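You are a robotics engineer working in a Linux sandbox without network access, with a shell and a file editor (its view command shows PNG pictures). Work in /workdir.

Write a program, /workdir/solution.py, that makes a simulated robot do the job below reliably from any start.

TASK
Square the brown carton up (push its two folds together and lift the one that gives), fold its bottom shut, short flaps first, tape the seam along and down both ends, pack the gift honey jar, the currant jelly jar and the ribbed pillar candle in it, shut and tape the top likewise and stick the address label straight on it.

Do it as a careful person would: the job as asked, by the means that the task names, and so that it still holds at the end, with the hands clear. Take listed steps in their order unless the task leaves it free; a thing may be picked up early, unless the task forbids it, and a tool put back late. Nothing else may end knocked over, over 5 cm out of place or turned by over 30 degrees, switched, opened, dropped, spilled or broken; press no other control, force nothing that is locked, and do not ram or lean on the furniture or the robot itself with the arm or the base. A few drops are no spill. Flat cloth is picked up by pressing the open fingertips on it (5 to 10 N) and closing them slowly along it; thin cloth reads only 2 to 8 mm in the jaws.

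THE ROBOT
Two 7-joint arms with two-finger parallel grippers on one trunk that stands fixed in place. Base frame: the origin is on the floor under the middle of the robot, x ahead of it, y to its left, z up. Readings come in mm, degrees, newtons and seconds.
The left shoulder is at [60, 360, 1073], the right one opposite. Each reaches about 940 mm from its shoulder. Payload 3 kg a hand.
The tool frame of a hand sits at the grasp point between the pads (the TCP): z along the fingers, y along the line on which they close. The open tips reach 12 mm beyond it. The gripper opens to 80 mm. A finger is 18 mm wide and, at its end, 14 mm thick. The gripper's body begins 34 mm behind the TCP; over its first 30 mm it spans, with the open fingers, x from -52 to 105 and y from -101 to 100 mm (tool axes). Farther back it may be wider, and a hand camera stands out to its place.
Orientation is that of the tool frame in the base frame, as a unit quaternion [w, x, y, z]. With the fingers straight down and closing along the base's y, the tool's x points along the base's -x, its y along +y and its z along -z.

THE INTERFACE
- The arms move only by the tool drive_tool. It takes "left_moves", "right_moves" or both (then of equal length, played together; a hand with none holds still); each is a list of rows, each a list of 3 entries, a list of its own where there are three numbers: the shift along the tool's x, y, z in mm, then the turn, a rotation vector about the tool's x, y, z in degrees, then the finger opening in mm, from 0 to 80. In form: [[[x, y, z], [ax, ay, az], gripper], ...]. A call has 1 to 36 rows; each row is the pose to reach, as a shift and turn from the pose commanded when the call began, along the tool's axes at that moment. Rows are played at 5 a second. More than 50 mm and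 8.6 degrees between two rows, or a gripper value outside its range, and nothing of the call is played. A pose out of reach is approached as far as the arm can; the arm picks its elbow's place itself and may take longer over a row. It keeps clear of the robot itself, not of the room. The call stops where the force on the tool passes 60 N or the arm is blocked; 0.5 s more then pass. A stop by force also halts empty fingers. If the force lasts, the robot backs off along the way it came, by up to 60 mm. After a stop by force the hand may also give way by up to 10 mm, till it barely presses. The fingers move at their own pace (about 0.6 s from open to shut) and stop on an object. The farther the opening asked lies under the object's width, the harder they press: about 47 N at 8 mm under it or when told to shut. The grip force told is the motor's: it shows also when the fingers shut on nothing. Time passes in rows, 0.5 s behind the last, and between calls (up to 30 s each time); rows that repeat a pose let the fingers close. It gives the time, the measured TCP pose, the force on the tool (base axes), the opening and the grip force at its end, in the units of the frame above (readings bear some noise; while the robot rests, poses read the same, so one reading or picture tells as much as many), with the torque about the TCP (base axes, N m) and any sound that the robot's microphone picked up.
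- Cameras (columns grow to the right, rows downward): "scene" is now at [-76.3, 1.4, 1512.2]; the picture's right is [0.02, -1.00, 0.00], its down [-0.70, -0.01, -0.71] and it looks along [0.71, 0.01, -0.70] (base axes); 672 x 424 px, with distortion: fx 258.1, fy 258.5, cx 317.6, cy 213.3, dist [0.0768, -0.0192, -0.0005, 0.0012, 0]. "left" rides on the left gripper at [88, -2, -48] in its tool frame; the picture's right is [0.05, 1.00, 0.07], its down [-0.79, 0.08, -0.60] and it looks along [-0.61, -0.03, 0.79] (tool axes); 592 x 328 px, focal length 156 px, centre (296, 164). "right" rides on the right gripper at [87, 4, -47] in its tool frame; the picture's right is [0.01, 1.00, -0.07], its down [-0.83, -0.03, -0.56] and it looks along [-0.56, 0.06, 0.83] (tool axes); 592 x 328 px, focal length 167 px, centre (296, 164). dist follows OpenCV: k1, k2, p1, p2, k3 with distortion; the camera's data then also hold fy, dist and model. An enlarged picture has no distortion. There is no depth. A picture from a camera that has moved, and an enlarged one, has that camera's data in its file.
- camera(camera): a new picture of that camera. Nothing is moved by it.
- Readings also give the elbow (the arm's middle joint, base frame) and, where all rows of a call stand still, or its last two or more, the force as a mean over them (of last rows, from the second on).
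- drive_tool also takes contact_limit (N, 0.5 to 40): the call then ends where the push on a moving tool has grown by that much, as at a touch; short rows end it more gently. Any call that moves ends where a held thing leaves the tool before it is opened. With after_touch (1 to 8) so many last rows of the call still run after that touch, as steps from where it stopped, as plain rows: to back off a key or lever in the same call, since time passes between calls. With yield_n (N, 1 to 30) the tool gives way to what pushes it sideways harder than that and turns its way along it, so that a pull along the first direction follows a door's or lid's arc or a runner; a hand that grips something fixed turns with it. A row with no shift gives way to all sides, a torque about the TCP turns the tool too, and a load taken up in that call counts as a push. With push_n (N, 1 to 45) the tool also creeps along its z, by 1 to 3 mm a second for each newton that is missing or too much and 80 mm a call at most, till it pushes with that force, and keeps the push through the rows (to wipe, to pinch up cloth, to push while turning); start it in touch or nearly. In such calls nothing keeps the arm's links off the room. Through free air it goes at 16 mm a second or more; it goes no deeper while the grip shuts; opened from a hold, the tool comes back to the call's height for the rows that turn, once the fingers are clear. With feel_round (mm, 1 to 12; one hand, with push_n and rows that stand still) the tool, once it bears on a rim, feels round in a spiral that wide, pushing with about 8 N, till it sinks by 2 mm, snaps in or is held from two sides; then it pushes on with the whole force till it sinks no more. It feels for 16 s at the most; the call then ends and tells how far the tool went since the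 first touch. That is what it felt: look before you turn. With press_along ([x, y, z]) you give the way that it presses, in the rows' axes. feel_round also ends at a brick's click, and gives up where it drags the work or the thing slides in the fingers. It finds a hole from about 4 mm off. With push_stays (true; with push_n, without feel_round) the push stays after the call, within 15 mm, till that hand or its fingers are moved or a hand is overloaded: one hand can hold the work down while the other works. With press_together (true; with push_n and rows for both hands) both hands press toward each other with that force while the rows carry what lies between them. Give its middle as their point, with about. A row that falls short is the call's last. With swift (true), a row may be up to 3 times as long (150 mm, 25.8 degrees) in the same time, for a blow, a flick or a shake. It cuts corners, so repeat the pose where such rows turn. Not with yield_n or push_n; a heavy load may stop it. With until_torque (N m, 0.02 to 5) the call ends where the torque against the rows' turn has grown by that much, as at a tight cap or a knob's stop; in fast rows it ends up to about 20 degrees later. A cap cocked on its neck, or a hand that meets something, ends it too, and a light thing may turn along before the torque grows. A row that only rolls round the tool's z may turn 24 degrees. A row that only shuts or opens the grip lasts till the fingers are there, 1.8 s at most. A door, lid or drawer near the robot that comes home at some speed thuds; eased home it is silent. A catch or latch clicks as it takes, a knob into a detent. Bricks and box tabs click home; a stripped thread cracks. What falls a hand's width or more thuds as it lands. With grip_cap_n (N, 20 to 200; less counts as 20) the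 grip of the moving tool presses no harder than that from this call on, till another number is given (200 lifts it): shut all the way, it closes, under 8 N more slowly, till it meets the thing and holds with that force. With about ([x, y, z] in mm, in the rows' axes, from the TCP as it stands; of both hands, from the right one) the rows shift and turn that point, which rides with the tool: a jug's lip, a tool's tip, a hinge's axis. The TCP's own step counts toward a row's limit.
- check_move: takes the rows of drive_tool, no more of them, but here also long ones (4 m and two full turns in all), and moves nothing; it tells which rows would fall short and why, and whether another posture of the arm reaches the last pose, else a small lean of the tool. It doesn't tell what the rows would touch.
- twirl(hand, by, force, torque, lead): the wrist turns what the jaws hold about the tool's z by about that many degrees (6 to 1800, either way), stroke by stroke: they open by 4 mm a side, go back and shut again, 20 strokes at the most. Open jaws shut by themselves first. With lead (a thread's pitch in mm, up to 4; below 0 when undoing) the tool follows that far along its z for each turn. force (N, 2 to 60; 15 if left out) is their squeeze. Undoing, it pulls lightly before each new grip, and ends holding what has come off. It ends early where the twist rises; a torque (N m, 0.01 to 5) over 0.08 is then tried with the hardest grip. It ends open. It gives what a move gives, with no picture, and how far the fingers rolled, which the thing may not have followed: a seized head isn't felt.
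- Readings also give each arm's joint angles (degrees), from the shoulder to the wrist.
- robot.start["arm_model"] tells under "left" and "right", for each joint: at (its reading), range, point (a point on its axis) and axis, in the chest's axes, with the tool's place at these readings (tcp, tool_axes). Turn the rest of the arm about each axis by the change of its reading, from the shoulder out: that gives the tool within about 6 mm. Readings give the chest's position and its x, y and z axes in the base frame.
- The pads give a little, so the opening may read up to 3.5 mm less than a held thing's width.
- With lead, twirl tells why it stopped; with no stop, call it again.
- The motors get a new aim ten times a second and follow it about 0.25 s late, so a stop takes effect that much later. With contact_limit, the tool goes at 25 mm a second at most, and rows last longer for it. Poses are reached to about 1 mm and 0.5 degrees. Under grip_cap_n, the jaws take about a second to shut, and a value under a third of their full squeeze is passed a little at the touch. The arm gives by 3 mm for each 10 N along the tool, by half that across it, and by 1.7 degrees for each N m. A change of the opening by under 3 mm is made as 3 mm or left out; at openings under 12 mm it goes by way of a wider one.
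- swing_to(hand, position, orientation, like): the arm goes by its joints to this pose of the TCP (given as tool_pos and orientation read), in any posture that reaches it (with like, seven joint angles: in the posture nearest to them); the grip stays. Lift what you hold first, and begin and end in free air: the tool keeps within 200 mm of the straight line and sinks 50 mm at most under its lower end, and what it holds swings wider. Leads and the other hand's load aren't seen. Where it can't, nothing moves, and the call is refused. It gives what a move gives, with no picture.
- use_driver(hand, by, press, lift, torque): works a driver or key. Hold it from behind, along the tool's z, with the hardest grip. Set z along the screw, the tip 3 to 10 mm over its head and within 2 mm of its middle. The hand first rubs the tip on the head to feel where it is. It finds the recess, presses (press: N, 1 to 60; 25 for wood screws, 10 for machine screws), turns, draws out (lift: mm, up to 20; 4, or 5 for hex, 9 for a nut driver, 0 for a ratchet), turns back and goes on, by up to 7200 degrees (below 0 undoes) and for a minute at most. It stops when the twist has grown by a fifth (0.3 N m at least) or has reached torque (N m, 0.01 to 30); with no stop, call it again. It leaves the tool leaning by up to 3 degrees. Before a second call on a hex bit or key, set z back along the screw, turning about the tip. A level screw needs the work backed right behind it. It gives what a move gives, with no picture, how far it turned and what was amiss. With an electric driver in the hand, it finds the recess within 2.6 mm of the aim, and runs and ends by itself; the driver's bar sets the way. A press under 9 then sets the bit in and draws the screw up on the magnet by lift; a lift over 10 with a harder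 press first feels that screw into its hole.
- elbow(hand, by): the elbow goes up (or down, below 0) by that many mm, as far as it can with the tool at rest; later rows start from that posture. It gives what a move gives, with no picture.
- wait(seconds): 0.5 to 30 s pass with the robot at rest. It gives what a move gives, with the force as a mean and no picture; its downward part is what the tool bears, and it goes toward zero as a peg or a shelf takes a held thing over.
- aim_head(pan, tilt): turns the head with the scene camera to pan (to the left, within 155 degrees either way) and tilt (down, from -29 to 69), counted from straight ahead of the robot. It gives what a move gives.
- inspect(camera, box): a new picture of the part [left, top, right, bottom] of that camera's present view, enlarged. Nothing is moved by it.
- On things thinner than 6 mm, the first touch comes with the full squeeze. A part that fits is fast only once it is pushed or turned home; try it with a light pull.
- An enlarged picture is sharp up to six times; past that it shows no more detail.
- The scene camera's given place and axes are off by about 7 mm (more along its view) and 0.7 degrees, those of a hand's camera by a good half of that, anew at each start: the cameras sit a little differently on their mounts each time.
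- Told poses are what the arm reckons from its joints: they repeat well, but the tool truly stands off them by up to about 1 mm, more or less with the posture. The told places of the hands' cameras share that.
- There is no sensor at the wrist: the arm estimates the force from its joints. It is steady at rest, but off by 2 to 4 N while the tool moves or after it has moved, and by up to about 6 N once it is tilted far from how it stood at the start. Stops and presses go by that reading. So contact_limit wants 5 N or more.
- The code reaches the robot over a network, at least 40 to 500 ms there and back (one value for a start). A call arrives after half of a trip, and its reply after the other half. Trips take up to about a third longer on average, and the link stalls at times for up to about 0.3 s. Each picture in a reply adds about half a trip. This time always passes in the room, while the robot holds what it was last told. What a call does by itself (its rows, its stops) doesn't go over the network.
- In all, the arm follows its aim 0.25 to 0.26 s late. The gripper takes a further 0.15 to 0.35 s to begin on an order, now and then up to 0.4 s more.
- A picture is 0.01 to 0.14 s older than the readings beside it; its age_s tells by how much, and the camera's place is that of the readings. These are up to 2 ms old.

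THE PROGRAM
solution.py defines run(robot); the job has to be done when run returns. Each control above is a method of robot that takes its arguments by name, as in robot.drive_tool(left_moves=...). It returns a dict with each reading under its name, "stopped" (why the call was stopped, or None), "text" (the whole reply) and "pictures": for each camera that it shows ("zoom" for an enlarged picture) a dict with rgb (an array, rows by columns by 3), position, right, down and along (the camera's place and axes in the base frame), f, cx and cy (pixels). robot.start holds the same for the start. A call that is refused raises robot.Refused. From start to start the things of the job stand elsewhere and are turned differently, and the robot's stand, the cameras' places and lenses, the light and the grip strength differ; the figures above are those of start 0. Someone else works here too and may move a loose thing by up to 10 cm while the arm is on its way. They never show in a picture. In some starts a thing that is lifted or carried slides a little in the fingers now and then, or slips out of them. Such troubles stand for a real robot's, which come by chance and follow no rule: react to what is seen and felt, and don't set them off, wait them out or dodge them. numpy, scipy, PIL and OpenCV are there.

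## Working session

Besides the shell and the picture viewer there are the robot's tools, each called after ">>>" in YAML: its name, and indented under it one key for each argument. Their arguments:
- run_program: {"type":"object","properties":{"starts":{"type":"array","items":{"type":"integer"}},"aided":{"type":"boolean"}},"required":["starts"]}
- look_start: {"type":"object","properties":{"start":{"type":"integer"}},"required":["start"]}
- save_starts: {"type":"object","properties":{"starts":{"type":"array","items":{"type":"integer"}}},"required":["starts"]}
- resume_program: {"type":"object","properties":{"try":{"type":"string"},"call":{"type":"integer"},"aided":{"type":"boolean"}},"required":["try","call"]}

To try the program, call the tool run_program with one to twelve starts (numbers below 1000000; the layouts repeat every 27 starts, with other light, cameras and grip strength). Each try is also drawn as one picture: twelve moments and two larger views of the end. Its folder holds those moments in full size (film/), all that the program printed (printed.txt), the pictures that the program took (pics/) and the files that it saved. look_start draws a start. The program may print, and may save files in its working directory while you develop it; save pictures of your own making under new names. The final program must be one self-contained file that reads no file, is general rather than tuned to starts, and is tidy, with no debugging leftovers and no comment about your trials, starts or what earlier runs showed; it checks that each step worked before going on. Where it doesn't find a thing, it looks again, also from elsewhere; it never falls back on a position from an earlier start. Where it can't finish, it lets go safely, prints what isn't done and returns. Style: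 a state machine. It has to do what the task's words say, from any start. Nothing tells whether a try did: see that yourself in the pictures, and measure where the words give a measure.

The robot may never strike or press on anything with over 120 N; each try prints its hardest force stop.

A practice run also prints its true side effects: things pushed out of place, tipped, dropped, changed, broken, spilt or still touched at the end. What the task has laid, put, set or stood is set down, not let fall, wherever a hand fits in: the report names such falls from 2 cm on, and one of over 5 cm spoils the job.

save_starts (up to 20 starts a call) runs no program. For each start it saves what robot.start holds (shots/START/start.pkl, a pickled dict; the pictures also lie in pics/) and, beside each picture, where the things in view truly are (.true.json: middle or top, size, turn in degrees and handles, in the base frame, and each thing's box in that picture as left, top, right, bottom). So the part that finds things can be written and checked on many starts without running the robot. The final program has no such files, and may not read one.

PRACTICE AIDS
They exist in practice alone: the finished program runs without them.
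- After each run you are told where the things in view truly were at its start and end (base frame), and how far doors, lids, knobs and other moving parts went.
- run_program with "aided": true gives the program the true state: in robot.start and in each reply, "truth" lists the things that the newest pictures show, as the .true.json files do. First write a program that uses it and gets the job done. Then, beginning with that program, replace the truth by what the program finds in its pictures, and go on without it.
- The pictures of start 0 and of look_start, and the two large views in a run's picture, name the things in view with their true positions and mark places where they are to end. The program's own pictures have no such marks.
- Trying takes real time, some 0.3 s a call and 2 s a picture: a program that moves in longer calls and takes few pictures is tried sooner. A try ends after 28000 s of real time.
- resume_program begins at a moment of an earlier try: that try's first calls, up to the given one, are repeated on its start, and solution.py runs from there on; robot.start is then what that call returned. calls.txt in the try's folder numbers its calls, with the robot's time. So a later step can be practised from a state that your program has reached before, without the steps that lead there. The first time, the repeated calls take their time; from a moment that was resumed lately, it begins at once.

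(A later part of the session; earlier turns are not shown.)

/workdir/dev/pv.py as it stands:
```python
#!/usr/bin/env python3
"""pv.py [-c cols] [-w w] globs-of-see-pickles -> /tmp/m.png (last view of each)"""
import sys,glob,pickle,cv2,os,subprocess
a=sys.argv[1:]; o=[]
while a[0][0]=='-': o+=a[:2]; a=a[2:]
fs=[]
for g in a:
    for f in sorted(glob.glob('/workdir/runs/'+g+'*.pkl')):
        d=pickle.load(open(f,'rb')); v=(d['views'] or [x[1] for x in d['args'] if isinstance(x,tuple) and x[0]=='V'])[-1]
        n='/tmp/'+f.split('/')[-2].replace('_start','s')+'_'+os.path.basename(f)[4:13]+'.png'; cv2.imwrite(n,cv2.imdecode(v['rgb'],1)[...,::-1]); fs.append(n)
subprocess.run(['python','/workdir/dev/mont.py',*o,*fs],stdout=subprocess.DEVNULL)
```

>>> run_program:
  starts: [27,30,31,32,33,36,37,38,15,16,18,19]
  aided: true

```text
start 27: the program ran to its end; ended at 989 s after 521 calls; force stops 0; side effects: none; picture: runs/089_start27/film.png
truly, at the start (base frame, mm): gift honey jar middle [677.0, 147.0, 778.0], turned 37.0 degrees; brown carton inside top [730.0, -211.0, 826.0], turned -96.0 degrees; currant jelly jar middle [652.0, -59.0, 778.0], turned 50.0 degrees; ribbed pillar candle middle [758.0, 200.0, 773.0], turned -77.0 degrees; address label middle [835.0, 16.0, 818.0], turned -85.0 degrees; brown carton back bottom flap middle [666.0, -365.0, 754.0], turned to 0.0 degrees (shut 90.0, open 0.0); brown carton front bottom flap middle [684.0, -206.0, 745.0], turned to 0.0 degrees (shut 90.0, open 0.0); brown carton left bottom flap middle [691.0, -176.0, 751.0], turned to 0.0 degrees (shut 90.0, open 0.0); brown carton right bottom flap middle [667.0, -395.0, 747.0], turned to -0.0 degrees (shut 90.0, open 0.0); brown carton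 back wall middle [755.0, -374.0, 754.0], turned to 178.0 degrees (shut 90.0, open 0.0); brown carton left wall middle [775.0, -185.0, 751.0], turned to 2.0 degrees (shut 90.0, open 0.0); parcel string ball middle [819.0, 265.0, 773.0], turned -55.0 degrees; brown carton back top flap middle [843.0, -384.0, 754.0], turned to 0.0 degrees (shut 90.0, open 0.0); brown carton left top flap middle [860.0, -194.0, 751.0], turned to 0.0 degrees (shut 90.0, open 0.0)
truly, at the end (base frame, mm): brown carton middle [659.0, -229.0, 872.0], turned -22.0 degrees; gift honey jar middle [677.0, 147.0, 778.0], turned 37.0 degrees; brown carton inside top [689.0, -153.0, 914.0], turned -22.0 degrees; currant jelly jar middle [585.0, 161.0, 778.0], turned 50.0 degrees; ribbed pillar candle middle [758.0, 200.0, 773.0], turned -77.0 degrees; address label middle [835.0, 16.0, 818.0], turned -85.0 degrees
truly, parts that move: brown carton back bottom flap turns from 90 (shut) to 0 (open) degrees: 0 at the start, -5.7 to 90.3 on the way, 90.3 at the end; brown carton front bottom flap turns from 90 (shut) to 0 (open) degrees: 0 at the start, -135.6 to 90.3 on the way, 90.2 at the end; brown carton left bottom flap turns from 90 (shut) to 0 (open) degrees: 0 at the start, -0.2 to 115.2 on the way, 90 at the end; brown carton right bottom flap turns from 90 (shut) to 0 (open) degrees: -0 at the start, -0 to 114.4 on the way, 90 at the end; brown carton back wall turns from 90 (shut) to 0 (open) degrees: 178 at the start, 45 to 178 on the way, 92 at the end; brown carton left wall turns from 90 (shut) to 0 (open) degrees: 2 at the start, 2 to 135 on the way, 88 at the end; brown carton back top flap turns from 90 (shut) to 0 (open) degrees: 0 at the start, -2.5 to 9.4 on the way, 0.7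 at the end; brown carton left top flap turns from 90 (shut) to 0 (open) degrees: 0 at the start, 0 to 0.1 on the way, 0.1 at the end

start 30: the program ran to its end; ended at 1548 s after 656 calls; force stops 0; side effects: none; picture: runs/089_start30/film.png
truly, at the start (base frame, mm): brown carton middle [680.0, -236.0, 741.0], turned -79.0 degrees; gift honey jar middle [690.0, -37.0, 774.0], turned 170.0 degrees; brown carton inside top [639.0, -245.0, 823.0], turned -79.0 degrees; currant jelly jar middle [639.0, 101.0, 774.0], turned -45.0 degrees; ribbed pillar candle middle [598.0, 13.0, 769.0], turned 45.0 degrees; address label middle [861.0, -31.0, 815.0], turned -98.0 degrees; brown carton left bottom flap middle [591.0, -224.0, 748.0], turned to 0.0 degrees (shut 90.0, open 0.0); brown carton front bottom flap middle [593.0, -254.0, 741.0], turned to 0.0 degrees (shut 90.0, open 0.0); parcel string ball middle [786.0, 276.0, 770.0], turned -72.0 degrees; brown carton left wall middle [674.0, -207.0, 748.0], turned to 2.0 degrees (shut 90.0, open 0.0); brown carton back bottom flap middle [625.0, -411.0, 751.0], turned to 0.0 degrees (shut 90.0, open 0.0); label feeder middle [887.0, -35.0, 777.0], turned -98.0 degrees; brown carton back wall middle [712.0, -393.0, 751.0], turned to 178.0 degrees (shut 90.0, open 0.0); brown carton left top flap middle [757.0, -190.0, 748.0], turned to 0.0 degrees (shut 90.0, open 0.0); brown carton front top flap middle [767.0, -219.0, 741.0], turned to 0.0 degrees (shut 90.0, open 0.0)
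truly, at the end (base frame, mm): brown carton middle [698.0, -84.0, 789.0], turned -29.0 degrees; gift honey jar middle [612.0, -139.0, 782.0], turned 168.0 degrees; brown carton inside top [659.0, -156.0, 747.0], turned -29.0 degrees; currant jelly jar middle [700.0, -186.0, 782.0], turned -47.0 degrees; ribbed pillar candle middle [679.0, -117.0, 773.0], turned -137.0 degrees; address label middle [673.0, -120.0, 839.0], turned -119.0 degrees
truly, parts that move: brown carton left bottom flap turns from 90 (shut) to 0 (open) degrees: 0 at the start, -0.8 to 113.9 on the way, 89.7 at the end; brown carton front bottom flap turns from 90 (shut) to 0 (open) degrees: 0 at the start, -138.7 to 90.3 on the way, 90 at the end; brown carton left wall turns from 90 (shut) to 0 (open) degrees: 2 at the start, 2 to 135 on the way, 88.4 at the end; brown carton back bottom flap turns from 90 (shut) to 0 (open) degrees: 0 at the start, -4.9 to 90.3 on the way, 90 at the end; brown carton back wall turns from 90 (shut) to 0 (open) degrees: 178 at the start, 45 to 178 on the way, 91.6 at the end; brown carton left top flap turns from 90 (shut) to 0 (open) degrees: 0 at the start, -39.6 to 101 on the way, 89.9 at the end; brown carton front top flap turns from 90 (shut) to 0 (open) degrees: 0 at the start, -96.6 to 90.3 on the way, 90.2 at the end; brown carton right bottom flap turns from 90 (shut) to 0 (open) degrees: -0 at the start, -0 to 117.2 on the way, 89.7 at the end

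start 31: the program ran to its end; ended at 41 s after 27 calls; force stops 0; side effects: none; picture: runs/089_start31/film.png
truly, at the start (base frame, mm): brown carton middle [705.0, -210.0, 742.0], turned -73.0 degrees; gift honey jar middle [625.0, 153.0, 775.0], turned -2.0 degrees; brown carton inside top [665.0, -223.0, 823.0], turned -73.0 degrees; currant jelly jar middle [647.0, 36.0, 775.0], turned -65.0 degrees; ribbed pillar candle middle [747.0, 154.0, 770.0], turned -5.0 degrees; address label middle [799.0, 15.0, 815.0], turned -82.0 degrees; brown carton left bottom flap middle [615.0, -207.0, 748.0], turned to 0.0 degrees (shut 90.0, open 0.0); brown carton front bottom flap middle [620.0, -237.0, 742.0], turned to 0.0 degrees (shut 90.0, open 0.0); brown carton left wall middle [696.0, -182.0, 748.0], turned to 2.0 degrees (shut 90.0, open 0.0); brown carton back bottom flap middle [668.0, -390.0, 751.0], turned to 0.0 degrees (shut 90.0, open 0.0); brown carton back wall middle [753.0, -363.0, 751.0], turned to 178.0 degrees (shut 90.0, open 0.0); brown carton left top flap middle [777.0, -156.0, 748.0], turned to 0.0 degrees (shut 90.0, open 0.0); brown carton front top flap middle [790.0, -184.0, 742.0], turned to 0.0 degrees (shut 90.0, open 0.0); brown carton back top flap middle [838.0, -336.0, 751.0], turned to 0.0 degrees (shut 90.0, open 0.0); label feeder middle [825.0, 18.0, 777.0], turned -82.0 degrees; parcel string ball middle [755.0, 330.0, 770.0], turned -30.0 degrees
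truly, at the end (base frame, mm): brown carton middle [705.0, -210.0, 742.0], turned -73.0 degrees; gift honey jar middle [625.0, 153.0, 775.0], turned -2.0 degrees; brown carton inside top [665.0, -223.0, 823.0], turned -73.0 degrees; currant jelly jar middle [647.0, 36.0, 775.0], turned -65.0 degrees; ribbed pillar candle middle [747.0, 154.0, 770.0], turned -5.0 degrees; address label middle [799.0, 15.0, 815.0], turned -82.0 degrees
truly, parts that move: brown carton left bottom flap turns from 90 (shut) to 0 (open) degrees: 0 at the start, 0 to 0 on the way, 0 at the end; brown carton front bottom flap turns from 90 (shut) to 0 (open) degrees: 0 at the start, 0 to 0 on the way, 0 at the end; brown carton left wall turns from 90 (shut) to 0 (open) degrees: 2 at the start, 2 to 2 on the way, 2 at the end; brown carton back bottom flap turns from 90 (shut) to 0 (open) degrees: 0 at the start, 0 to 0 on the way, 0 at the end; brown carton back wall turns from 90 (shut) to 0 (open) degrees: 178 at the start, 178 to 178 on the way, 178 at the end; brown carton left top flap turns from 90 (shut) to 0 (open) degrees: 0 at the start, 0 to 0 on the way, 0 at the end; brown carton front top flap turns from 90 (shut) to 0 (open) degrees: 0 at the start, 0 to 0 on the way, 0 at the end; brown carton back top flap turns from 90 (shut) to 0 (open) degrees: 0 at the start, 0 to 0 on the way, 0 at the end

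start 32: the program ran to its end; ended at 469 s after 263 calls; force stops 0; side effects: none; picture: runs/089_start32/film.png
truly, at the start (base frame, mm): gift honey jar middle [814.0, 135.0, 783.0], turned 177.0 degrees; brown carton inside top [729.0, -196.0, 831.0], turned -103.0 degrees; currant jelly jar middle [656.0, 23.0, 783.0], turned 64.0 degrees; ribbed pillar candle middle [703.0, 75.0, 778.0], turned -101.0 degrees; address label middle [830.0, 26.0, 823.0], turned -85.0 degrees; brown carton back bottom flap middle [648.0, -341.0, 759.0], turned to 0.0 degrees (shut 90.0, open 0.0); brown carton front bottom flap middle [684.0, -185.0, 750.0], turned to 0.0 degrees (shut 90.0, open 0.0); brown carton right bottom flap middle [645.0, -371.0, 752.0], turned to -0.0 degrees (shut 90.0, open 0.0); brown carton left bottom flap middle [694.0, -157.0, 756.0], turned to 0.0 degrees (shut 90.0, open 0.0); parcel string ball middle [796.0, 332.0, 778.0], turned -116.0 degrees; label feeder middle [856.0, 28.0, 785.0], turned -85.0 degrees; brown carton back wall middle [735.0, -361.0, 759.0], turned to 178.0 degrees (shut 90.0, open 0.0); brown carton left wall middle [777.0, -176.0, 756.0], turned to 2.0 degrees (shut 90.0, open 0.0)
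truly, at the end (base frame, mm): brown carton middle [631.0, -221.0, 877.0], turned -27.0 degrees; gift honey jar middle [814.0, 135.0, 783.0], turned 177.0 degrees; brown carton inside top [668.0, -148.0, 919.0], turned -27.0 degrees; currant jelly jar middle [579.0, 163.0, 783.0], turned 64.0 degrees; ribbed pillar candle middle [653.0, 120.0, 778.0], turned -101.0 degrees; address label middle [830.0, 26.0, 823.0], turned -85.0 degrees
truly, parts that move: brown carton back bottom flap turns from 90 (shut) to 0 (open) degrees: 0 at the start, -8.5 to 0.9 on the way, -1.3 at the end; brown carton front bottom flap turns from 90 (shut) to 0 (open) degrees: 0 at the start, -135.6 to 0.1 on the way, -71.1 at the end; brown carton right bottom flap turns from 90 (shut) to 0 (open) degrees: -0 at the start, -0 to 79.5 on the way, 43 at the end; brown carton left bottom flap turns from 90 (shut) to 0 (open) degrees: 0 at the start, 0 to 2 on the way, 0.5 at the end; brown carton back wall turns from 90 (shut) to 0 (open) degrees: 178 at the start, 45 to 178 on the way, 93 at the end; brown carton left wall turns from 90 (shut) to 0 (open) degrees: 2 at the start, 2 to 135 on the way, 87 at the end; brown carton back top flap turns from 90 (shut) to 0 (open) degrees: 0 at the start, 0 to 1.8 on the way, 0.2 at the end; brown carton left top flap turns from 90 (shut) to 0 (open) degrees: 0 at the start, 0 to 0.8 on the way, 0.7 at the end

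start 33: the program ran to its end; ended at 1075 s after 485 calls; force stops 0; side effects: none; picture: runs/089_start33/film.png
truly, at the start (base frame, mm): brown carton middle [716.0, -392.0, 748.0], turned -71.0 degrees; gift honey jar middle [776.0, 47.0, 782.0], turned 165.0 degrees; brown carton inside top [677.0, -405.0, 830.0], turned -71.0 degrees; currant jelly jar middle [683.0, 2.0, 782.0], turned 177.0 degrees; ribbed pillar candle middle [695.0, -139.0, 777.0], turned 160.0 degrees; address label middle [871.0, -102.0, 822.0], turned -94.0 degrees; brown carton left bottom flap middle [626.0, -391.0, 755.0], turned to 0.0 degrees (shut 90.0, open 0.0); brown carton front bottom flap middle [632.0, -420.0, 748.0], turned to 0.0 degrees (shut 90.0, open 0.0)
truly, at the end (base frame, mm): brown carton middle [704.0, -113.0, 797.0], turned -28.0 degrees; gift honey jar middle [776.0, 47.0, 782.0], turned 165.0 degrees; brown carton inside top [665.0, -184.0, 754.0], turned -28.0 degrees; currant jelly jar middle [706.0, -215.0, 789.0], turned 177.0 degrees; ribbed pillar candle middle [619.0, -168.0, 784.0], turned 159.0 degrees; address label middle [871.0, -102.0, 822.0], turned -94.0 degrees
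truly, parts that move: brown carton left bottom flap turns from 90 (shut) to 0 (open) degrees: 0 at the start, 0 to 113.5 on the way, 89.7 at the end; brown carton front bottom flap turns from 90 (shut) to 0 (open) degrees: 0 at the start, -134.9 to 90.3 on the way, 90 at the end; brown carton left wall turns from 90 (shut) to 0 (open) degrees: 2 at the start, 2 to 135 on the way, 87.6 at the end; brown carton left top flap turns from 90 (shut) to 0 (open) degrees: 0 at the start, -41.2 to 22.4 on the way, -18.6 at the end; brown carton front top flap turns from 90 (shut) to 0 (open) degrees: 0 at the start, -99.1 to 4.3 on the way, -51.4 at the end; brown carton back bottom flap turns from 90 (shut) to 0 (open) degrees: 0 at the start, -5.9 to 90.3 on the way, 90 at the end; brown carton back wall turns from 90 (shut) to 0 (open) degrees: 178 at the start, 45 to 178 on the way, 92.4 at the end; brown carton back top flap turns from 90 (shut) to 0 (open) degrees: 0 at the start, -132.5 to 2.5 on the way, -70 at the end

start 36: the program ran to its end; ended at 955 s after 447 calls; force stops 0; side effects: none; picture: runs/089_start36/film.png
truly, at the start (base frame, mm): brown carton middle [688.0, -39.0, 732.0], turned -86.0 degrees; gift honey jar middle [807.0, 313.0, 765.0], turned -30.0 degrees; brown carton inside top [646.0, -42.0, 814.0], turned -86.0 degrees; currant jelly jar middle [709.0, 159.0, 765.0], turned -72.0 degrees; ribbed pillar candle middle [638.0, 315.0, 760.0], turned -141.0 degrees; address label middle [903.0, 125.0, 805.0], turned -94.0 degrees; brown carton back wall middle [699.0, -198.0, 741.0], turned to 178.0 degrees (shut 90.0, open 0.0); brown carton back bottom flap middle [611.0, -205.0, 741.0], turned to 0.0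 degrees (shut 90.0, open 0.0); brown carton front bottom flap middle [599.0, -45.0, 732.0], turned to 0.0 degrees (shut 90.0, open 0.0); brown carton left wall middle [686.0, -9.0, 739.0], turned to 2.0 degrees (shut 90.0, open 0.0); brown carton left bottom flap middle [601.0, -15.0, 739.0], turned to 0.0 degrees (shut 90.0, open 0.0); brown carton back top flap middle [788.0, -192.0, 741.0], turned to 0.0 degrees (shut 90.0, open 0.0); brown carton front top flap middle [776.0, -32.0, 732.0], turned to 0.0 degrees (shut 90.0, open 0.0); brown carton left top flap middle [770.0, -3.0, 739.0], turned to 0.0 degrees (shut 90.0, open 0.0); parcel string ball middle [789.0, 449.0, 760.0], turned -117.0 degrees
truly, at the end (base frame, mm): brown carton middle [726.0, -83.0, 780.0], turned -28.0 degrees; gift honey jar middle [725.0, -183.0, 772.0], turned 150.0 degrees; brown carton inside top [688.0, -155.0, 738.0], turned -28.0 degrees; currant jelly jar middle [744.0, 207.0, 765.0], turned -72.0 degrees; ribbed pillar candle middle [639.0, -140.0, 767.0], turned -141.0 degrees; address label middle [903.0, 125.0, 805.0], turned -94.0 degrees
truly, parts that move: brown carton back wall turns from 90 (shut) to 0 (open) degrees: 178 at the start, 45 to 178 on the way, 91.7 at the end; brown carton back bottom flap turns from 90 (shut) to 0 (open) degrees: 0 at the start, -4.2 to 90.3 on the way, 90 at the end; brown carton front bottom flap turns from 90 (shut) to 0 (open) degrees: 0 at the start, -130.2 to 90.3 on the way, 90 at the end; brown carton left wall turns from 90 (shut) to 0 (open) degrees: 2 at the start, 2 to 135 on the way, 88.3 at the end; brown carton left bottom flap turns from 90 (shut) to 0 (open) degrees: 0 at the start, 0 to 112.7 on the way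, 89.7 at the end; brown carton back top flap turns from 90 (shut) to 0 (open) degrees: 0 at the start, -131.3 to 6.8 on the way, -68.9 at the end; brown carton front top flap turns from 90 (shut) to 0 (open) degrees: 0 at the start, -99.6 to 5.4 on the way, -50.8 at the end; brown carton left top flap turns from 90 (shut) to 0 (open) degrees: 0 at the start, -41.3 to 27.2 on the way, -18.4 at the end

start 37: the program ran to its end; ended at 1418 s after 637 calls; force stops 0; side effects: none; picture: runs/089_start37/film.png
truly, at the start (base frame, mm): brown carton middle [751.0, -98.0, 741.0], turned -85.0 degrees; gift honey jar middle [816.0, 256.0, 775.0], turned 81.0 degrees; brown carton inside top [709.0, -101.0, 823.0], turned -85.0 degrees; currant jelly jar middle [730.0, 106.0, 775.0], turned -149.0 degrees; ribbed pillar candle middle [603.0, 277.0, 770.0], turned 88.0 degrees; address label middle [827.0, 146.0, 815.0], turned -86.0 degrees; brown carton front bottom flap middle [662.0, -105.0, 741.0], turned to 0.0 degrees (shut 90.0, open 0.0); brown carton left bottom flap middle [663.0, -75.0, 748.0], turned to 0.0 degrees (shut 90.0, open 0.0); brown carton back bottom flap middle [676.0, -265.0, 751.0], turned to 0.0 degrees (shut 90.0, open 0.0); parcel string ball middle [783.0, 366.0, 770.0], turned -69.0 degrees; brown carton right bottom flap middle [682.0, -294.0, 744.0], turned to -0.0 degrees (shut 90.0, open 0.0); brown carton left wall middle [748.0, -68.0, 748.0], turned to 2.0 degrees (shut 90.0, open 0.0); brown carton back wall middle [764.0, -257.0, 751.0], turned to 178.0 degrees (shut 90.0, open 0.0)
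truly, at the end (base frame, mm): brown carton middle [719.0, -83.0, 790.0], turned -29.0 degrees; gift honey jar middle [720.0, -186.0, 782.0], turned -152.0 degrees; brown carton inside top [679.0, -154.0, 747.0], turned -29.0 degrees; currant jelly jar middle [634.0, -137.0, 782.0], turned -159.0 degrees; ribbed pillar candle middle [700.0, -117.0, 773.0], turned 79.0 degrees; address label middle [692.0, -117.0, 840.0], turned -120.0 degrees
truly, parts that move: brown carton front bottom flap turns from 90 (shut) to 0 (open) degrees: 0 at the start, -134 to 90.3 on the way, 90 at the end; brown carton left bottom flap turns from 90 (shut) to 0 (open) degrees: 0 at the start, -0.4 to 116.9 on the way, 89.7 at the end; brown carton back bottom flap turns from 90 (shut) to 0 (open) degrees: 0 at the start, -5.3 to 90.3 on the way, 90 at the end; brown carton right bottom flap turns from 90 (shut) to 0 (open) degrees: -0 at the start, -0 to 119.5 on the way, 89.7 at the end; brown carton left wall turns from 90 (shut) to 0 (open) degrees: 2 at the start, 2 to 135 on the way, 88.2 at the end; brown carton back wall turns from 90 (shut) to 0 (open) degrees: 178 at the start, 45 to 178 on the way, 91.8 at the end; brown carton left top flap turns from 90 (shut) to 0 (open) degrees: 0 at the start, -17.3 to 101 on the way, 89.9 at the end; brown carton back top flap turns from 90 (shut) to 0 (open) degrees: 0 at the start, -134 to 90.3 on the way, 90.1 at the end

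start 38: the program ran to its end; ended at 1647 s after 725 calls; force stops 0; side effects: none; picture: runs/089_start38/film.png
truly, at the start (base frame, mm): brown carton middle [670.0, -159.0, 732.0], turned -75.0 degrees; gift honey jar middle [650.0, 47.0, 765.0], turned 156.0 degrees; brown carton inside top [629.0, -169.0, 814.0], turned -75.0 degrees; currant jelly jar middle [648.0, 228.0, 765.0], turned 170.0 degrees; ribbed pillar candle middle [624.0, 122.0, 760.0], turned 68.0 degrees; address label middle [855.0, 105.0, 806.0], turned -114.0 degrees; brown carton back bottom flap middle [625.0, -336.0, 742.0], turned to 0.0 degrees (shut 90.0, open 0.0); brown carton front bottom flap middle [584.0, -181.0, 732.0], turned to 0.0 degrees (shut 90.0, open 0.0); brown carton back wall middle [711.0, -313.0, 742.0], turned to 178.0 degrees (shut 90.0, open 0.0); brown carton left bottom flap middle [580.0, -151.0, 739.0], turned to 0.0 degrees (shut 90.0, open 0.0); brown carton left wall middle [662.0, -130.0, 739.0], turned to 2.0 degrees (shut 90.0, open 0.0); brown carton back top flap middle [796.0, -291.0, 742.0], turned to 0.0 degrees (shut 90.0, open 0.0); brown carton front top flap middle [756.0, -136.0, 732.0], turned to 0.0 degrees (shut 90.0, open 0.0); brown carton left top flap middle [745.0, -108.0, 739.0], turned to 0.0 degrees (shut 90.0, open 0.0); parcel string ball middle [716.0, 402.0, 760.0], turned -100.0 degrees; red tape gun middle [839.0, -501.0, 759.0], turned 20.0 degrees
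truly, at the end (base frame, mm): brown carton middle [747.0, -100.0, 780.0], turned -27.0 degrees; gift honey jar middle [746.0, -204.0, 772.0], turned -26.0 degrees; brown carton inside top [710.0, -173.0, 738.0], turned -27.0 degrees; currant jelly jar middle [662.0, -160.0, 772.0], turned 169.0 degrees; ribbed pillar candle middle [727.0, -136.0, 764.0], turned 69.0 degrees; address label middle [724.0, -137.0, 830.0], turned -117.0 degrees
truly, parts that move: brown carton back bottom flap turns from 90 (shut) to 0 (open) degrees: 0 at the start, -3.5 to 90.3 on the way, 90 at the end; brown carton front bottom flap turns from 90 (shut) to 0 (open) degrees: 0 at the start, -132.8 to 90.3 on the way, 90 at the end; brown carton back wall turns from 90 (shut) to 0 (open) degrees: 178 at the start, 45 to 178 on the way, 91.5 at the end; brown carton left bottom flap turns from 90 (shut) to 0 (open) degrees: 0 at the start, -1.4 to 116.2 on the way, 89.7 at the end; brown carton left wall turns from 90 (shut) to 0 (open) degrees: 2 at the start, 2 to 135 on the way, 88.5 at the end; brown carton back top flap turns from 90 (shut) to 0 (open) degrees: 0 at the start, -135.6 to 90.3 on the way, 90.1 at the end; brown carton front top flap turns from 90 (shut) to 0 (open) degrees: 0 at the start, -98.2 to 90.3 on the way, 90.2 at the end; brown carton left top flap turns from 90 (shut) to 0 (open) degrees: 0 at the start, -40.6 to 101 on the way, 89.9 at the end

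start 15: the program ran to its end; ended at 1371 s after 594 calls; force stops 0; side effects: none; picture: runs/089_start15/film.png
truly, at the start (base frame, mm): gift honey jar middle [637.0, 263.0, 771.0], turned 73.0 degrees; brown carton inside top [605.0, -113.0, 820.0], turned -91.0 degrees; currant jelly jar middle [774.0, 178.0, 771.0], turned 115.0 degrees; ribbed pillar candle middle [675.0, 74.0, 766.0], turned 143.0 degrees; address label middle [853.0, 103.0, 811.0], turned -93.0 degrees; brown carton back bottom flap middle [556.0, -272.0, 748.0], turned to 0.0 degrees (shut 90.0, open 0.0); brown carton back wall middle [644.0, -274.0, 748.0], turned to 178.0 degrees (shut 90.0, open 0.0); brown carton front bottom flap middle [558.0, -113.0, 738.0], turned to 0.0 degrees (shut 90.0, open 0.0); brown carton left bottom flap middle [563.0, -82.0, 745.0], turned to 0.0 degrees (shut 90.0, open 0.0); brown carton back top flap middle [733.0, -276.0, 748.0], turned to 0.0 degrees (shut 90.0, open 0.0); brown carton left wall middle [648.0, -84.0, 745.0], turned to 2.0 degrees (shut 90.0, open 0.0); parcel string ball middle [806.0, 387.0, 766.0], turned -64.0 degrees; brown carton left top flap middle [733.0, -86.0, 745.0], turned to 0.0 degrees (shut 90.0, open 0.0)
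truly, at the end (base frame, mm): brown carton middle [702.0, -83.0, 786.0], turned -30.0 degrees; gift honey jar middle [702.0, -185.0, 778.0], turned -108.0 degrees; brown carton inside top [661.0, -154.0, 744.0], turned -30.0 degrees; currant jelly jar middle [613.0, -137.0, 778.0], turned 113.0 degrees; ribbed pillar candle middle [683.0, -117.0, 770.0], turned 142.0 degrees; address label middle [680.0, -119.0, 836.0], turned -120.0 degrees
truly, parts that move: brown carton back bottom flap turns from 90 (shut) to 0 (open) degrees: 0 at the start, -5.8 to 90.3 on the way, 90 at the end; brown carton back wall turns from 90 (shut) to 0 (open) degrees: 178 at the start, 45 to 178 on the way, 91.6 at the end; brown carton front bottom flap turns from 90 (shut) to 0 (open) degrees: 0 at the start, -132.7 to 90.3 on the way, 90 at the end; brown carton left bottom flap turns from 90 (shut) to 0 (open) degrees: 0 at the start, -1.3 to 115.8 on the way, 89.7 at the end; brown carton back top flap turns from 90 (shut) to 0 (open) degrees: 0 at the start, -135.3 to 90.3 on the way, 90.1 at the end; brown carton left wall turns from 90 (shut) to 0 (open) degrees: 2 at the start, 2 to 135 on the way, 88.4 at the end; brown carton left top flap turns from 90 (shut) to 0 (open) degrees: 0 at the start, -40.3 to 101 on the way, 89.9 at the end; brown carton front top flap turns from 90 (shut) to 0 (open) degrees: 0 at the start, -98.7 to 90.3 on the way, 90.2 at the end

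start 16: the program ran to its end; ended at 1442 s after 695 calls; force stops 0; side effects: none; picture: runs/089_start16/film.png
truly, at the start (base frame, mm): gift honey jar middle [879.0, 52.0, 783.0], turned -95.0 degrees; brown carton inside top [694.0, -212.0, 832.0], turned -116.0 degrees; currant jelly jar middle [790.0, 117.0, 783.0], turned 24.0 degrees; ribbed pillar candle middle [643.0, 31.0, 778.0], turned 88.0 degrees; address label middle [853.0, -47.0, 823.0], turned -97.0 degrees; brown carton back bottom flap middle [582.0, -335.0, 759.0], turned to 0.0 degrees (shut 90.0, open 0.0); brown carton right bottom flap middle [572.0, -364.0, 753.0], turned to -0.0 degrees (shut 90.0, open 0.0); brown carton back wall middle [661.0, -374.0, 759.0], turned to 178.0 degrees (shut 90.0, open 0.0); brown carton back top flap middle [741.0, -414.0, 759.0], turned to 0.0 degrees (shut 90.0, open 0.0); brown carton front bottom flap middle [652.0, -192.0, 750.0], turned to 0.0 degrees (shut 90.0, open 0.0); brown carton left bottom flap middle [669.0, -166.0, 757.0], turned to 0.0 degrees (shut 90.0, open 0.0); parcel string ball middle [777.0, 263.0, 778.0], turned -141.0 degrees; brown carton left wall middle [745.0, -204.0, 757.0], turned to 2.0 degrees (shut 90.0, open 0.0); red tape gun middle [690.0, -666.0, 777.0], turned 10.0 degrees; brown carton left top flap middle [822.0, -241.0, 757.0], turned to 0.0 degrees (shut 90.0, open 0.0)
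truly, at the end (base frame, mm): brown carton middle [696.0, -114.0, 798.0], turned -30.0 degrees; gift honey jar middle [642.0, -187.0, 788.0], turned -96.0 degrees; brown carton inside top [655.0, -185.0, 756.0], turned -30.0 degrees; currant jelly jar middle [705.0, -218.0, 790.0], turned -168.0 degrees; ribbed pillar candle middle [688.0, -162.0, 784.0], turned 120.0 degrees; address label middle [669.0, -149.0, 848.0], turned -120.0 degrees
truly, parts that move: brown carton back bottom flap turns from 90 (shut) to 0 (open) degrees: 0 at the start, -4 to 90.3 on the way, 90 at the end; brown carton right bottom flap turns from 90 (shut) to 0 (open) degrees: -0 at the start, -0 to 113.3 on the way, 89.7 at the end; brown carton back wall turns from 90 (shut) to 0 (open) degrees: 178 at the start, 45 to 178 on the way, 91.8 at the end; brown carton back top flap turns from 90 (shut) to 0 (open) degrees: 0 at the start, -135.7 to 90.3 on the way, 90.1 at the end; brown carton front bottom flap turns from 90 (shut) to 0 (open) degrees: 0 at the start, -135 to 90.3 on the way, 90 at the end; brown carton left bottom flap turns from 90 (shut) to 0 (open) degrees: 0 at the start, -0.3 to 117.5 on the way, 89.7 at the end; brown carton left wall turns from 90 (shut) to 0 (open) degrees: 2 at the start, 2 to 135 on the way, 88.2 at the end; brown carton left top flap turns from 90 (shut) to 0 (open) degrees: 0 at the start, 0 to 152.4 on the way, 89.9 at the end

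start 18: the program ran to its end; ended at 1494 s after 699 calls; force stops 0; side effects: none; picture: runs/089_start18/film.png
truly, at the start (base frame, mm): brown carton middle [665.0, -23.0, 740.0], turned -82.0 degrees; gift honey jar middle [597.0, 284.0, 774.0], turned -7.0 degrees; brown carton inside top [623.0, -29.0, 822.0], turned -82.0 degrees; currant jelly jar middle [688.0, 265.0, 774.0], turned 118.0 degrees; ribbed pillar candle middle [762.0, 195.0, 769.0], turned -109.0 degrees; address label middle [863.0, 104.0, 814.0], turned -89.0 degrees; brown carton back bottom flap middle [600.0, -194.0, 750.0], turned to 0.0 degrees (shut 90.0, open 0.0); brown carton front bottom flap middle [577.0, -36.0, 740.0], turned to 0.0 degrees (shut 90.0, open 0.0); brown carton left bottom flap middle [576.0, -5.0, 747.0], turned to 0.0 degrees (shut 90.0, open 0.0); brown carton back wall middle [688.0, -181.0, 750.0], turned to 178.0 degrees (shut 90.0, open 0.0); brown carton left wall middle [660.0, 7.0, 747.0], turned to 2.0 degrees (shut 90.0, open 0.0); brown carton back top flap middle [775.0, -168.0, 750.0], turned to 0.0 degrees (shut 90.0, open 0.0); brown carton left top flap middle [744.0, 19.0, 747.0], turned to 0.0 degrees (shut 90.0, open 0.0); brown carton front top flap middle [753.0, -10.0, 740.0], turned to 0.0 degrees (shut 90.0, open 0.0); parcel string ball middle [775.0, 404.0, 769.0], turned -121.0 degrees
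truly, at the end (base frame, mm): brown carton middle [718.0, -86.0, 788.0], turned -29.0 degrees; gift honey jar middle [719.0, -189.0, 781.0], turned 172.0 degrees; brown carton inside top [678.0, -157.0, 746.0], turned -29.0 degrees; currant jelly jar middle [635.0, -142.0, 781.0], turned 117.0 degrees; ribbed pillar candle middle [698.0, -121.0, 772.0], turned -110.0 degrees; address label middle [694.0, -122.0, 839.0], turned -119.0 degrees
truly, parts that move: brown carton back bottom flap turns from 90 (shut) to 0 (open) degrees: 0 at the start, -5.9 to 90.3 on the way, 90 at the end; brown carton front bottom flap turns from 90 (shut) to 0 (open) degrees: 0 at the start, -136 to 90.3 on the way, 90 at the end; brown carton left bottom flap turns from 90 (shut) to 0 (open) degrees: 0 at the start, -0.1 to 116.2 on the way, 89.7 at the end; brown carton back wall turns from 90 (shut) to 0 (open) degrees: 178 at the start, 45 to 178 on the way, 91.6 at the end; brown carton left wall turns from 90 (shut) to 0 (open) degrees: 2 at the start, 2 to 135 on the way, 88.4 at the end; brown carton back top flap turns from 90 (shut) to 0 (open) degrees: 0 at the start, -135 to 90.3 on the way, 90.1 at the end; brown carton left top flap turns from 90 (shut) to 0 (open) degrees: 0 at the start, -40.3 to 101 on the way, 89.9 at the end; brown carton front top flap turns from 90 (shut) to 0 (open) degrees: 0 at the start, -98.1 to 90.3 on the way, 90.2 at the end

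start 19: the program ran to its end; ended at 1523 s after 813 calls; force stops 0; side effects: none; picture: runs/089_start19/film.png
truly, at the start (base frame, mm): brown carton middle [751.0, -225.0, 734.0], turned -84.0 degrees; gift honey jar middle [690.0, 101.0, 767.0], turned 62.0 degrees; brown carton inside top [709.0, -229.0, 816.0], turned -84.0 degrees; currant jelly jar middle [613.0, 121.0, 767.0], turned 20.0 degrees; ribbed pillar candle middle [641.0, -17.0, 762.0], turned 103.0 degrees; address label middle [803.0, 30.0, 808.0], turned -90.0 degrees; brown carton back bottom flap middle [681.0, -393.0, 744.0], turned to 0.0 degrees (shut 90.0, open 0.0); brown carton front bottom flap middle [663.0, -235.0, 734.0], turned to 0.0 degrees (shut 90.0, open 0.0); brown carton left bottom flap middle [663.0, -204.0, 741.0], turned to 0.0 degrees (shut 90.0, open 0.0); brown carton right bottom flap middle [688.0, -423.0, 737.0], turned to -0.0 degrees (shut 90.0, open 0.0); brown carton back wall middle [769.0, -383.0, 744.0], turned to 178.0 degrees (shut 90.0, open 0.0); brown carton left wall middle [748.0, -195.0, 741.0], turned to 2.0 degrees (shut 90.0, open 0.0); parcel string ball middle [812.0, 301.0, 762.0], turned -83.0 degrees; label feeder middle [829.0, 30.0, 770.0], turned -90.0 degrees; brown carton back top flap middle [857.0, -373.0, 744.0], turned to 0.0 degrees (shut 90.0, open 0.0); brown carton left top flap middle [832.0, -185.0, 741.0], turned to 0.0 degrees (shut 90.0, open 0.0)
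truly, at the end (base frame, mm): brown carton middle [744.0, -94.0, 782.0], turned -29.0 degrees; gift honey jar middle [659.0, -149.0, 774.0], turned 53.0 degrees; brown carton inside top [705.0, -165.0, 740.0], turned -29.0 degrees; currant jelly jar middle [744.0, -197.0, 774.0], turned 11.0 degrees; ribbed pillar candle middle [726.0, -130.0, 766.0], turned 97.0 degrees; address label middle [803.0, 30.0, 808.0], turned -90.0 degrees
truly, parts that move: brown carton back bottom flap turns from 90 (shut) to 0 (open) degrees: 0 at the start, -5.8 to 90.3 on the way, 90 at the end; brown carton front bottom flap turns from 90 (shut) to 0 (open) degrees: 0 at the start, -135.2 to 90.3 on the way, 90 at the end; brown carton left bottom flap turns from 90 (shut) to 0 (open) degrees: 0 at the start, -0.7 to 115.4 on the way, 89.7 at the end; brown carton right bottom flap turns from 90 (shut) to 0 (open) degrees: -0 at the start, -0 to 111.7 on the way, 89.7 at the end; brown carton back wall turns from 90 (shut) to 0 (open) degrees: 178 at the start, 45 to 178 on the way, 91.7 at the end; brown carton left wall turns from 90 (shut) to 0 (open) degrees: 2 at the start, 2 to 135 on the way, 88.3 at the end; brown carton back top flap turns from 90 (shut) to 0 (open) degrees: 0 at the start, -134.9 to 90.3 on the way, 90.2 at the end; brown carton left top flap turns from 90 (shut) to 0 (open) degrees: 0 at the start, -6.3 to 101 on the way, 90 at the end
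```

```bash
cd /workdir/dev; cat lt.sh; ./lt.sh 89 700 | sed 's/lyin [-0-9,]* fit 0.[0-9]* FAIL //'
```

```text
#!/bin/bash
# lt.sh RUN : states and troubles only
for d in $(ls -d /workdir/runs/$(printf %03d $1)_* | sort -V); do echo "## ${d##*start}: $(grep -E '^=|^[a-z_]+:|FAIL|BAD|STOP|EXC|label on|thud|backing' $d/log.txt | grep -vE '^=(survey|prepare|feel|find_tube|find_side)' | cut -c1-${2:-150} | sed 's/^=\([a-z]\)[a-z]*_\([a-z][a-z]\)[a-z]*@/\1\2@/; s/^=\([a-z]\{3\}\)[a-z]*@/\1@/' | tr '\n' ' ' | tr -s ' ')"; done
## 15: cwa@35 squ@62 sup@80 spr@93 fsh@112 flo@143 fgu@167 fgu@169 tap@178 fgu@255 cta@257 tov@267 turn_over: the robot refused swing_to: it found no way there; nothing moved ['script = bot.begin(scripts)'] @269 tov@276 spr@296 pac@321 pac@342 pac@363 pac@383 pac@402 fsh@402 flo@430 fgu@451 fgu@453 tap@462 fgu@542 cta@544 mro@554 tla@556 sla@563 cla@589 label on lid 4,1,0 turn -0.3 == end @591 t=1368 
## 16: cwa@34 nud@61 cwa@79 nud@107 squ@125 sup@143 spr@156 fsh@175 flo@200 fgu@223 fgu@225 tap@234 fgu@307 cta@309 tov@319 spr@340 pac@367 good jel [599.0, -161.0, 787.0]0 FAIL pac@391 pack: a hand met something in its way ['self.carry(good, place, scripts)'] @398 fgo@402 good jel [587.0, -158.0, 787.0]0 FAIL pac@406 pac@426 pac@446 pac@465 pac@484 fsh@484 flo@513 fgu@536 fgu@538 tap@547 fgu@633 cta@635 mro@645 mro@655 tla@657 sla@664 cla@691 label on lid -1,0,0 turn 0.1 == end @693 t=1440 
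## 18: squ@34 sup@52 spr@65 fsh@84 flo@115 fgu@139 fgu@141 tap@151 fgu@230 cta@232 tov@242 spr@263 pac@288 pac@309 pac@330 pac@350 pac@369 fsh@369 flo@397 fgu@420 fgu@422 tap@432 fgu@524 cta@526 check_tape: the near end is not taped ['require(eyes.end_is_taped(self.box, -1, "scen'] @530 fca@532 hsh@535 fgu@541 fgu@543 tap@553 fgu@643 cta@645 mro@655 tla@657 take_label: the robot refused swing_to: it found no way there; nothing moved ['self.labelling = script = bot.begin([label_sc'] @657 mro@659 tla@661 sla@668 cla@694 label on lid 2,-0,0 turn -0.1 == end @696 t=1492 
## 19: cwa@34 cwa@61 cwa@78 nud@105 squ@123 sup@141 spr@154 fsh@173 flo@199 fgu@222 fgu@224 tap@233 fgu@322 cta@324 tov@334 spr@355 pac@382 pac@403 pac@423 pac@442 fsh@442 flo@470 fgu@493 fgu@495 tap@504 fgu@577 cta@579 check_tape: the seam is not taped all along ['require(eyes.is_shut(self.box) and eyes.seam_'] @582 fca@584 hsh@587 fgu@593 fgu@595 tap@604 fgu@690 cta@692 check_tape: the seam is not taped all along ['require(eyes.is_shut(self.box) and eyes.seam_'] @695 fca@697 hsh@700 fgu@706 fgu@708 tap@717 fgu@804 cta@806 check_tape: the seam is not taped all along ['require(eyes.is_shut(self.box) and eyes.seam_'] @809 == end @811 t=1523 
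## 27:  good jel [652.0, -59.0, 778.0]0 FAIL cwa@38 nud@65 squ@83 sup@101 spr@114 fsh@133 flo@164 fgu@188 fgu@190 tap@199 fgu@281 cta@283 check_tape: the seam is not taped all along ['require(eyes.is_shut(self.box) and eyes.seam_'] @286 fca@288 hsh@291 fgu@297 fgu@299 tap@308 fgu@397 cta@399 check_tape: the seam is not taped all along ['require(eyes.is_shut(self.box) and eyes.seam_'] @402 fca@404 hsh@407 fgu@413 fgu@415 tap@424 fgu@512 cta@514 check_tape: the seam is not taped all along ['require(eyes.is_shut(self.box) and eyes.seam_'] @517 == end @519 t=989 
## 30: cwa@34 cwa@61 cwa@89 squ@117 sup@135 spr@148 fsh@167 fold_short: the short flap jams ['self.crease_between_walls(script, second)'] @192 fca@198 fsh@200 flo@232 fgu@257 fgu@259 tap@268 fgu@344 cta@346 tov@356 spr@377 pac@402 pac@423 pac@444 pac@463 fsh@463 flo@492 fgu@516 fgu@518 tap@527 fgu@603 cta@605 mro@615 tla@617 sla@624 cla@652 label on lid 0,-1,0 turn -0.3 == end @654 t=1544 
## 31: feel_table: the arms cannot reach the work ['bot.both(bot.begin([{"down": rights([over.up('] @17 feel_table: the arms cannot reach the work ['bot.both(bot.begin([{"down": rights([over.up('] @20 feel_table: the arms cannot reach the work ['bot.both(bot.begin([{"down": rights([over.up('] @23 == end @25 t=39 
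## 32: cwa@34 cwa@61 nud@89 squ@107 sup@125 spr@138 fsh@157 fold_short: the short flap jams ['self.crease_between_walls(script, second)'] @183 fca@189 fsh@191 fold_short: the short flap jams ['self.crease_between_walls(script, second)'] @219 fca@225 fsh@227 fold_short: the short flap jams ['self.crease_between_walls(script, second)'] @255 == end @261 t=469 
## 33: cwa@34 cwa@61 nud@89 nud@107 squ@125 sup@143 spr@156 fsh@175 flo@205 fgu@230 fgu@232 tap@241 fgu@329 cta@331 tov@341 spr@362 pac@387 pac@408 good pil [619.0, -168.0, 784.0]0 FAIL good pil [619.0, -168.0, 784.0]0 FAIL good pil [619.0, -168.0, 784.0]0 FAIL good pil [619.0, -168.0, 784.0]0 FAIL pack: the pillar candle does not stand where it was set down ['self.carry(good, place, scripts)'] @433 fgo@437 good pil [619.0, -168.0, 784.0]0 FAIL pac@441 pack: a hand met something in its way ['self.carry(good, place, scripts)'] @446 fgo@450 good pil [619.0, -168.0, 784.0]0 FAIL pac@454 pack: a hand met something in its way ['self.carry(good, place, scripts)'] @459 fgo@463 good pil [619.0, -168.0, 784.0]0 FAIL pac@467 pac@474 pack: a hand met something in its way ['self.carry(good, place, scripts)'] @479 == end @483 t=1073 
## 36: cwa@34 squ@61 sup@79 spr@92 spread: a hand met something in its way ['bot.gently(script["bend right"])'] @104 fca@111 spr@113 fsh@132 flo@158 fgu@181 fgu@183 tap@192 fgu@274 cta@276 tov@286 spr@307 pac@333 pac@354 pac@375 pac@395 pack: a hand met something in its way ['self.carry(good, place, scripts)'] @401 fgo@405 good pil [639.0, -140.0, 767.0]0 FAIL pac@409 pac@416 pack: a hand met something in its way ['self.carry(good, place, scripts)'] @421 fgo@425 good pil [639.0, -140.0, 767.0]0 FAIL pac@429 pac@436 pack: a hand met something in its way ['self.carry(good, place, scripts)'] @441 == end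 @445 t=954 
## 37: cwa@35 nud@62 squ@80 sup@98 spr@111 fsh@130 fold_short: a hand met something in its way ['bot.gently(script["straddle"], 8)'] @134 fca@140 fsh@142 flo@172 fgu@195 fgu@197 tap@206 fgu@295 cta@297 tov@307 spr@328 pac@355 good hon [816.0, 256.0, 775.0]0 FAIL pac@376 pac@397 pac@417 pac@436 fsh@436 flo@465 fgu@487 fgu@489 tap@498 fgu@584 cta@586 mro@596 tla@598 sla@605 cla@633 label on lid -2,0,0 turn -0.4 == end @635 t=1415 
## 38: cwa@35 cwa@62 squ@90 sup@108 spr@121 fsh@140 flo@166 fgu@189 fgu@191 tap@200 fgu@290 cta@292 tov@302 spr@324 pac@349 pac@370 pac@391 pac@411 pac@430 fsh@430 flo@458 fgu@481 fgu@483 tap@492 fgu@568 cta@570 check_tape: the seam is not taped all along ['require(eyes.is_shut(self.box) and eyes.seam_'] @573 fca@575 hsh@578 fgu@584 fgu@586 tap@595 tape: the gun's roller does not find the near wall ['run.descend()'] @664 fgu@674 cta@676 mro@686 tla@688 sla@695 cla@721 label on lid -2,0,0 turn -0.5 == end @723 t=1644 
```

```bash
cd /workdir/dev && python pv.py -c 3 -w 520 '089_start27/see_0286_seam' '089_start27/see_0517_seam' '089_start19/see_0582_seam' '089_start19/see_0809_seam' '089_start38/see_0573_seam' '089_start38/see_0679_seam'; grep -n "def shows_tape" -A22 src/40_vision.py; for s in 27 19 38 18; do echo "# $s"; grep -n "snap" ../runs/089_start$s/trace.txt | cut -c1-60; done
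```

```text
175:def shows_tape(view, box, spots):
176-    """Whether spots (along, up) on the carton's middle line are more orange than the card on both sides."""
177-    def orange(across):
178-        return view.colour(np.array([box.at(along, across, up) for along, up in spots])) @ vec(1, 0, -1)
179-
180-    return (np.minimum(orange(-5), orange(5)) > (orange(-52) + orange(52)) / 2 + 0.2).mean() > 0.85
181-
182-
183-# ---------------------------------------------------------------- fitting the carton to a picture
184-
185-def slabs(box, upper, lower):
186-    """Walls and flaps of an upright carton, each as a corner and three edges; upper and lower are flap angles."""
187-    parts = []
188-    for wall, up, down in zip(WALLS, upper, lower):
189-        half, rim = (LONG_HINGE[0], SHORT_HINGE[1]) if wall[0] else (SHORT_HINGE[0], LONG_HINGE[1])
190-        for angle, length, width, mirror in ((0, -2 * rim, half, 1), (up, FLAP - 1, half - 3, 1), (down, FLAP - 1, half - 3, -1)):
191-            spots = ((0, 0, -width), (length, 0, -width), (0, 0, width), (0, CARD, -width))
192-            corner, *ends = ((box.on_flap(wall, angle, *spot) - box.c) * vec(1, 1, mirror) for spot in spots)
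193-            parts.append([box.c + corner, *(end - corner for end in ends)])
194-    return np.array(parts)
195-
196-
197-def lying_slabs(box):
# 27
271:271 509s driv tape>cut  | l 693,-92,936 F-2,0,24 T0.3,0.
387:387 733s driv tape>cut  | l 693,-95,936 F-2,0,24 T0.3,0.
502:502 954s driv tape>cut  | l 694,-96,936 F-3,2,25 T0.1,0.
# 19
312:312 535s driv tape>cut  | l 700,-93,926 F2,-2,22 T0.3,0.
567:567 1076s driv tape>cut  | l 692,-93,846 F-1,-3,22 T0.5,
680:680 1284s driv tape>cut  | l 698,-97,846 F1,-5,22 T0.5,0
794:794 1490s driv tape>cut  | l 707,-104,846 F-2,-1,23 T0.3
# 38
280:280 594s driv tape>cut  | l 697,-94,923 F4,-4,24 T0.3,0.
558:558 1269s driv tape>cut  | l 693,-101,844 F3,-4,23 T0.4,
666:666 1512s driv back_off>put_back  | l 700,-105,844 F-1,-
# 18
220:220 465s driv tape>cut  | l 688,-87,932 F0,1,24 T0.2,0.3
516:516 1130s driv tape back | l 684,-99,853 F0,0,22 T0.2,0.
633:633 1359s driv tape>cut  | l 687,-101,853 F-2,1,24 T0.1,
```

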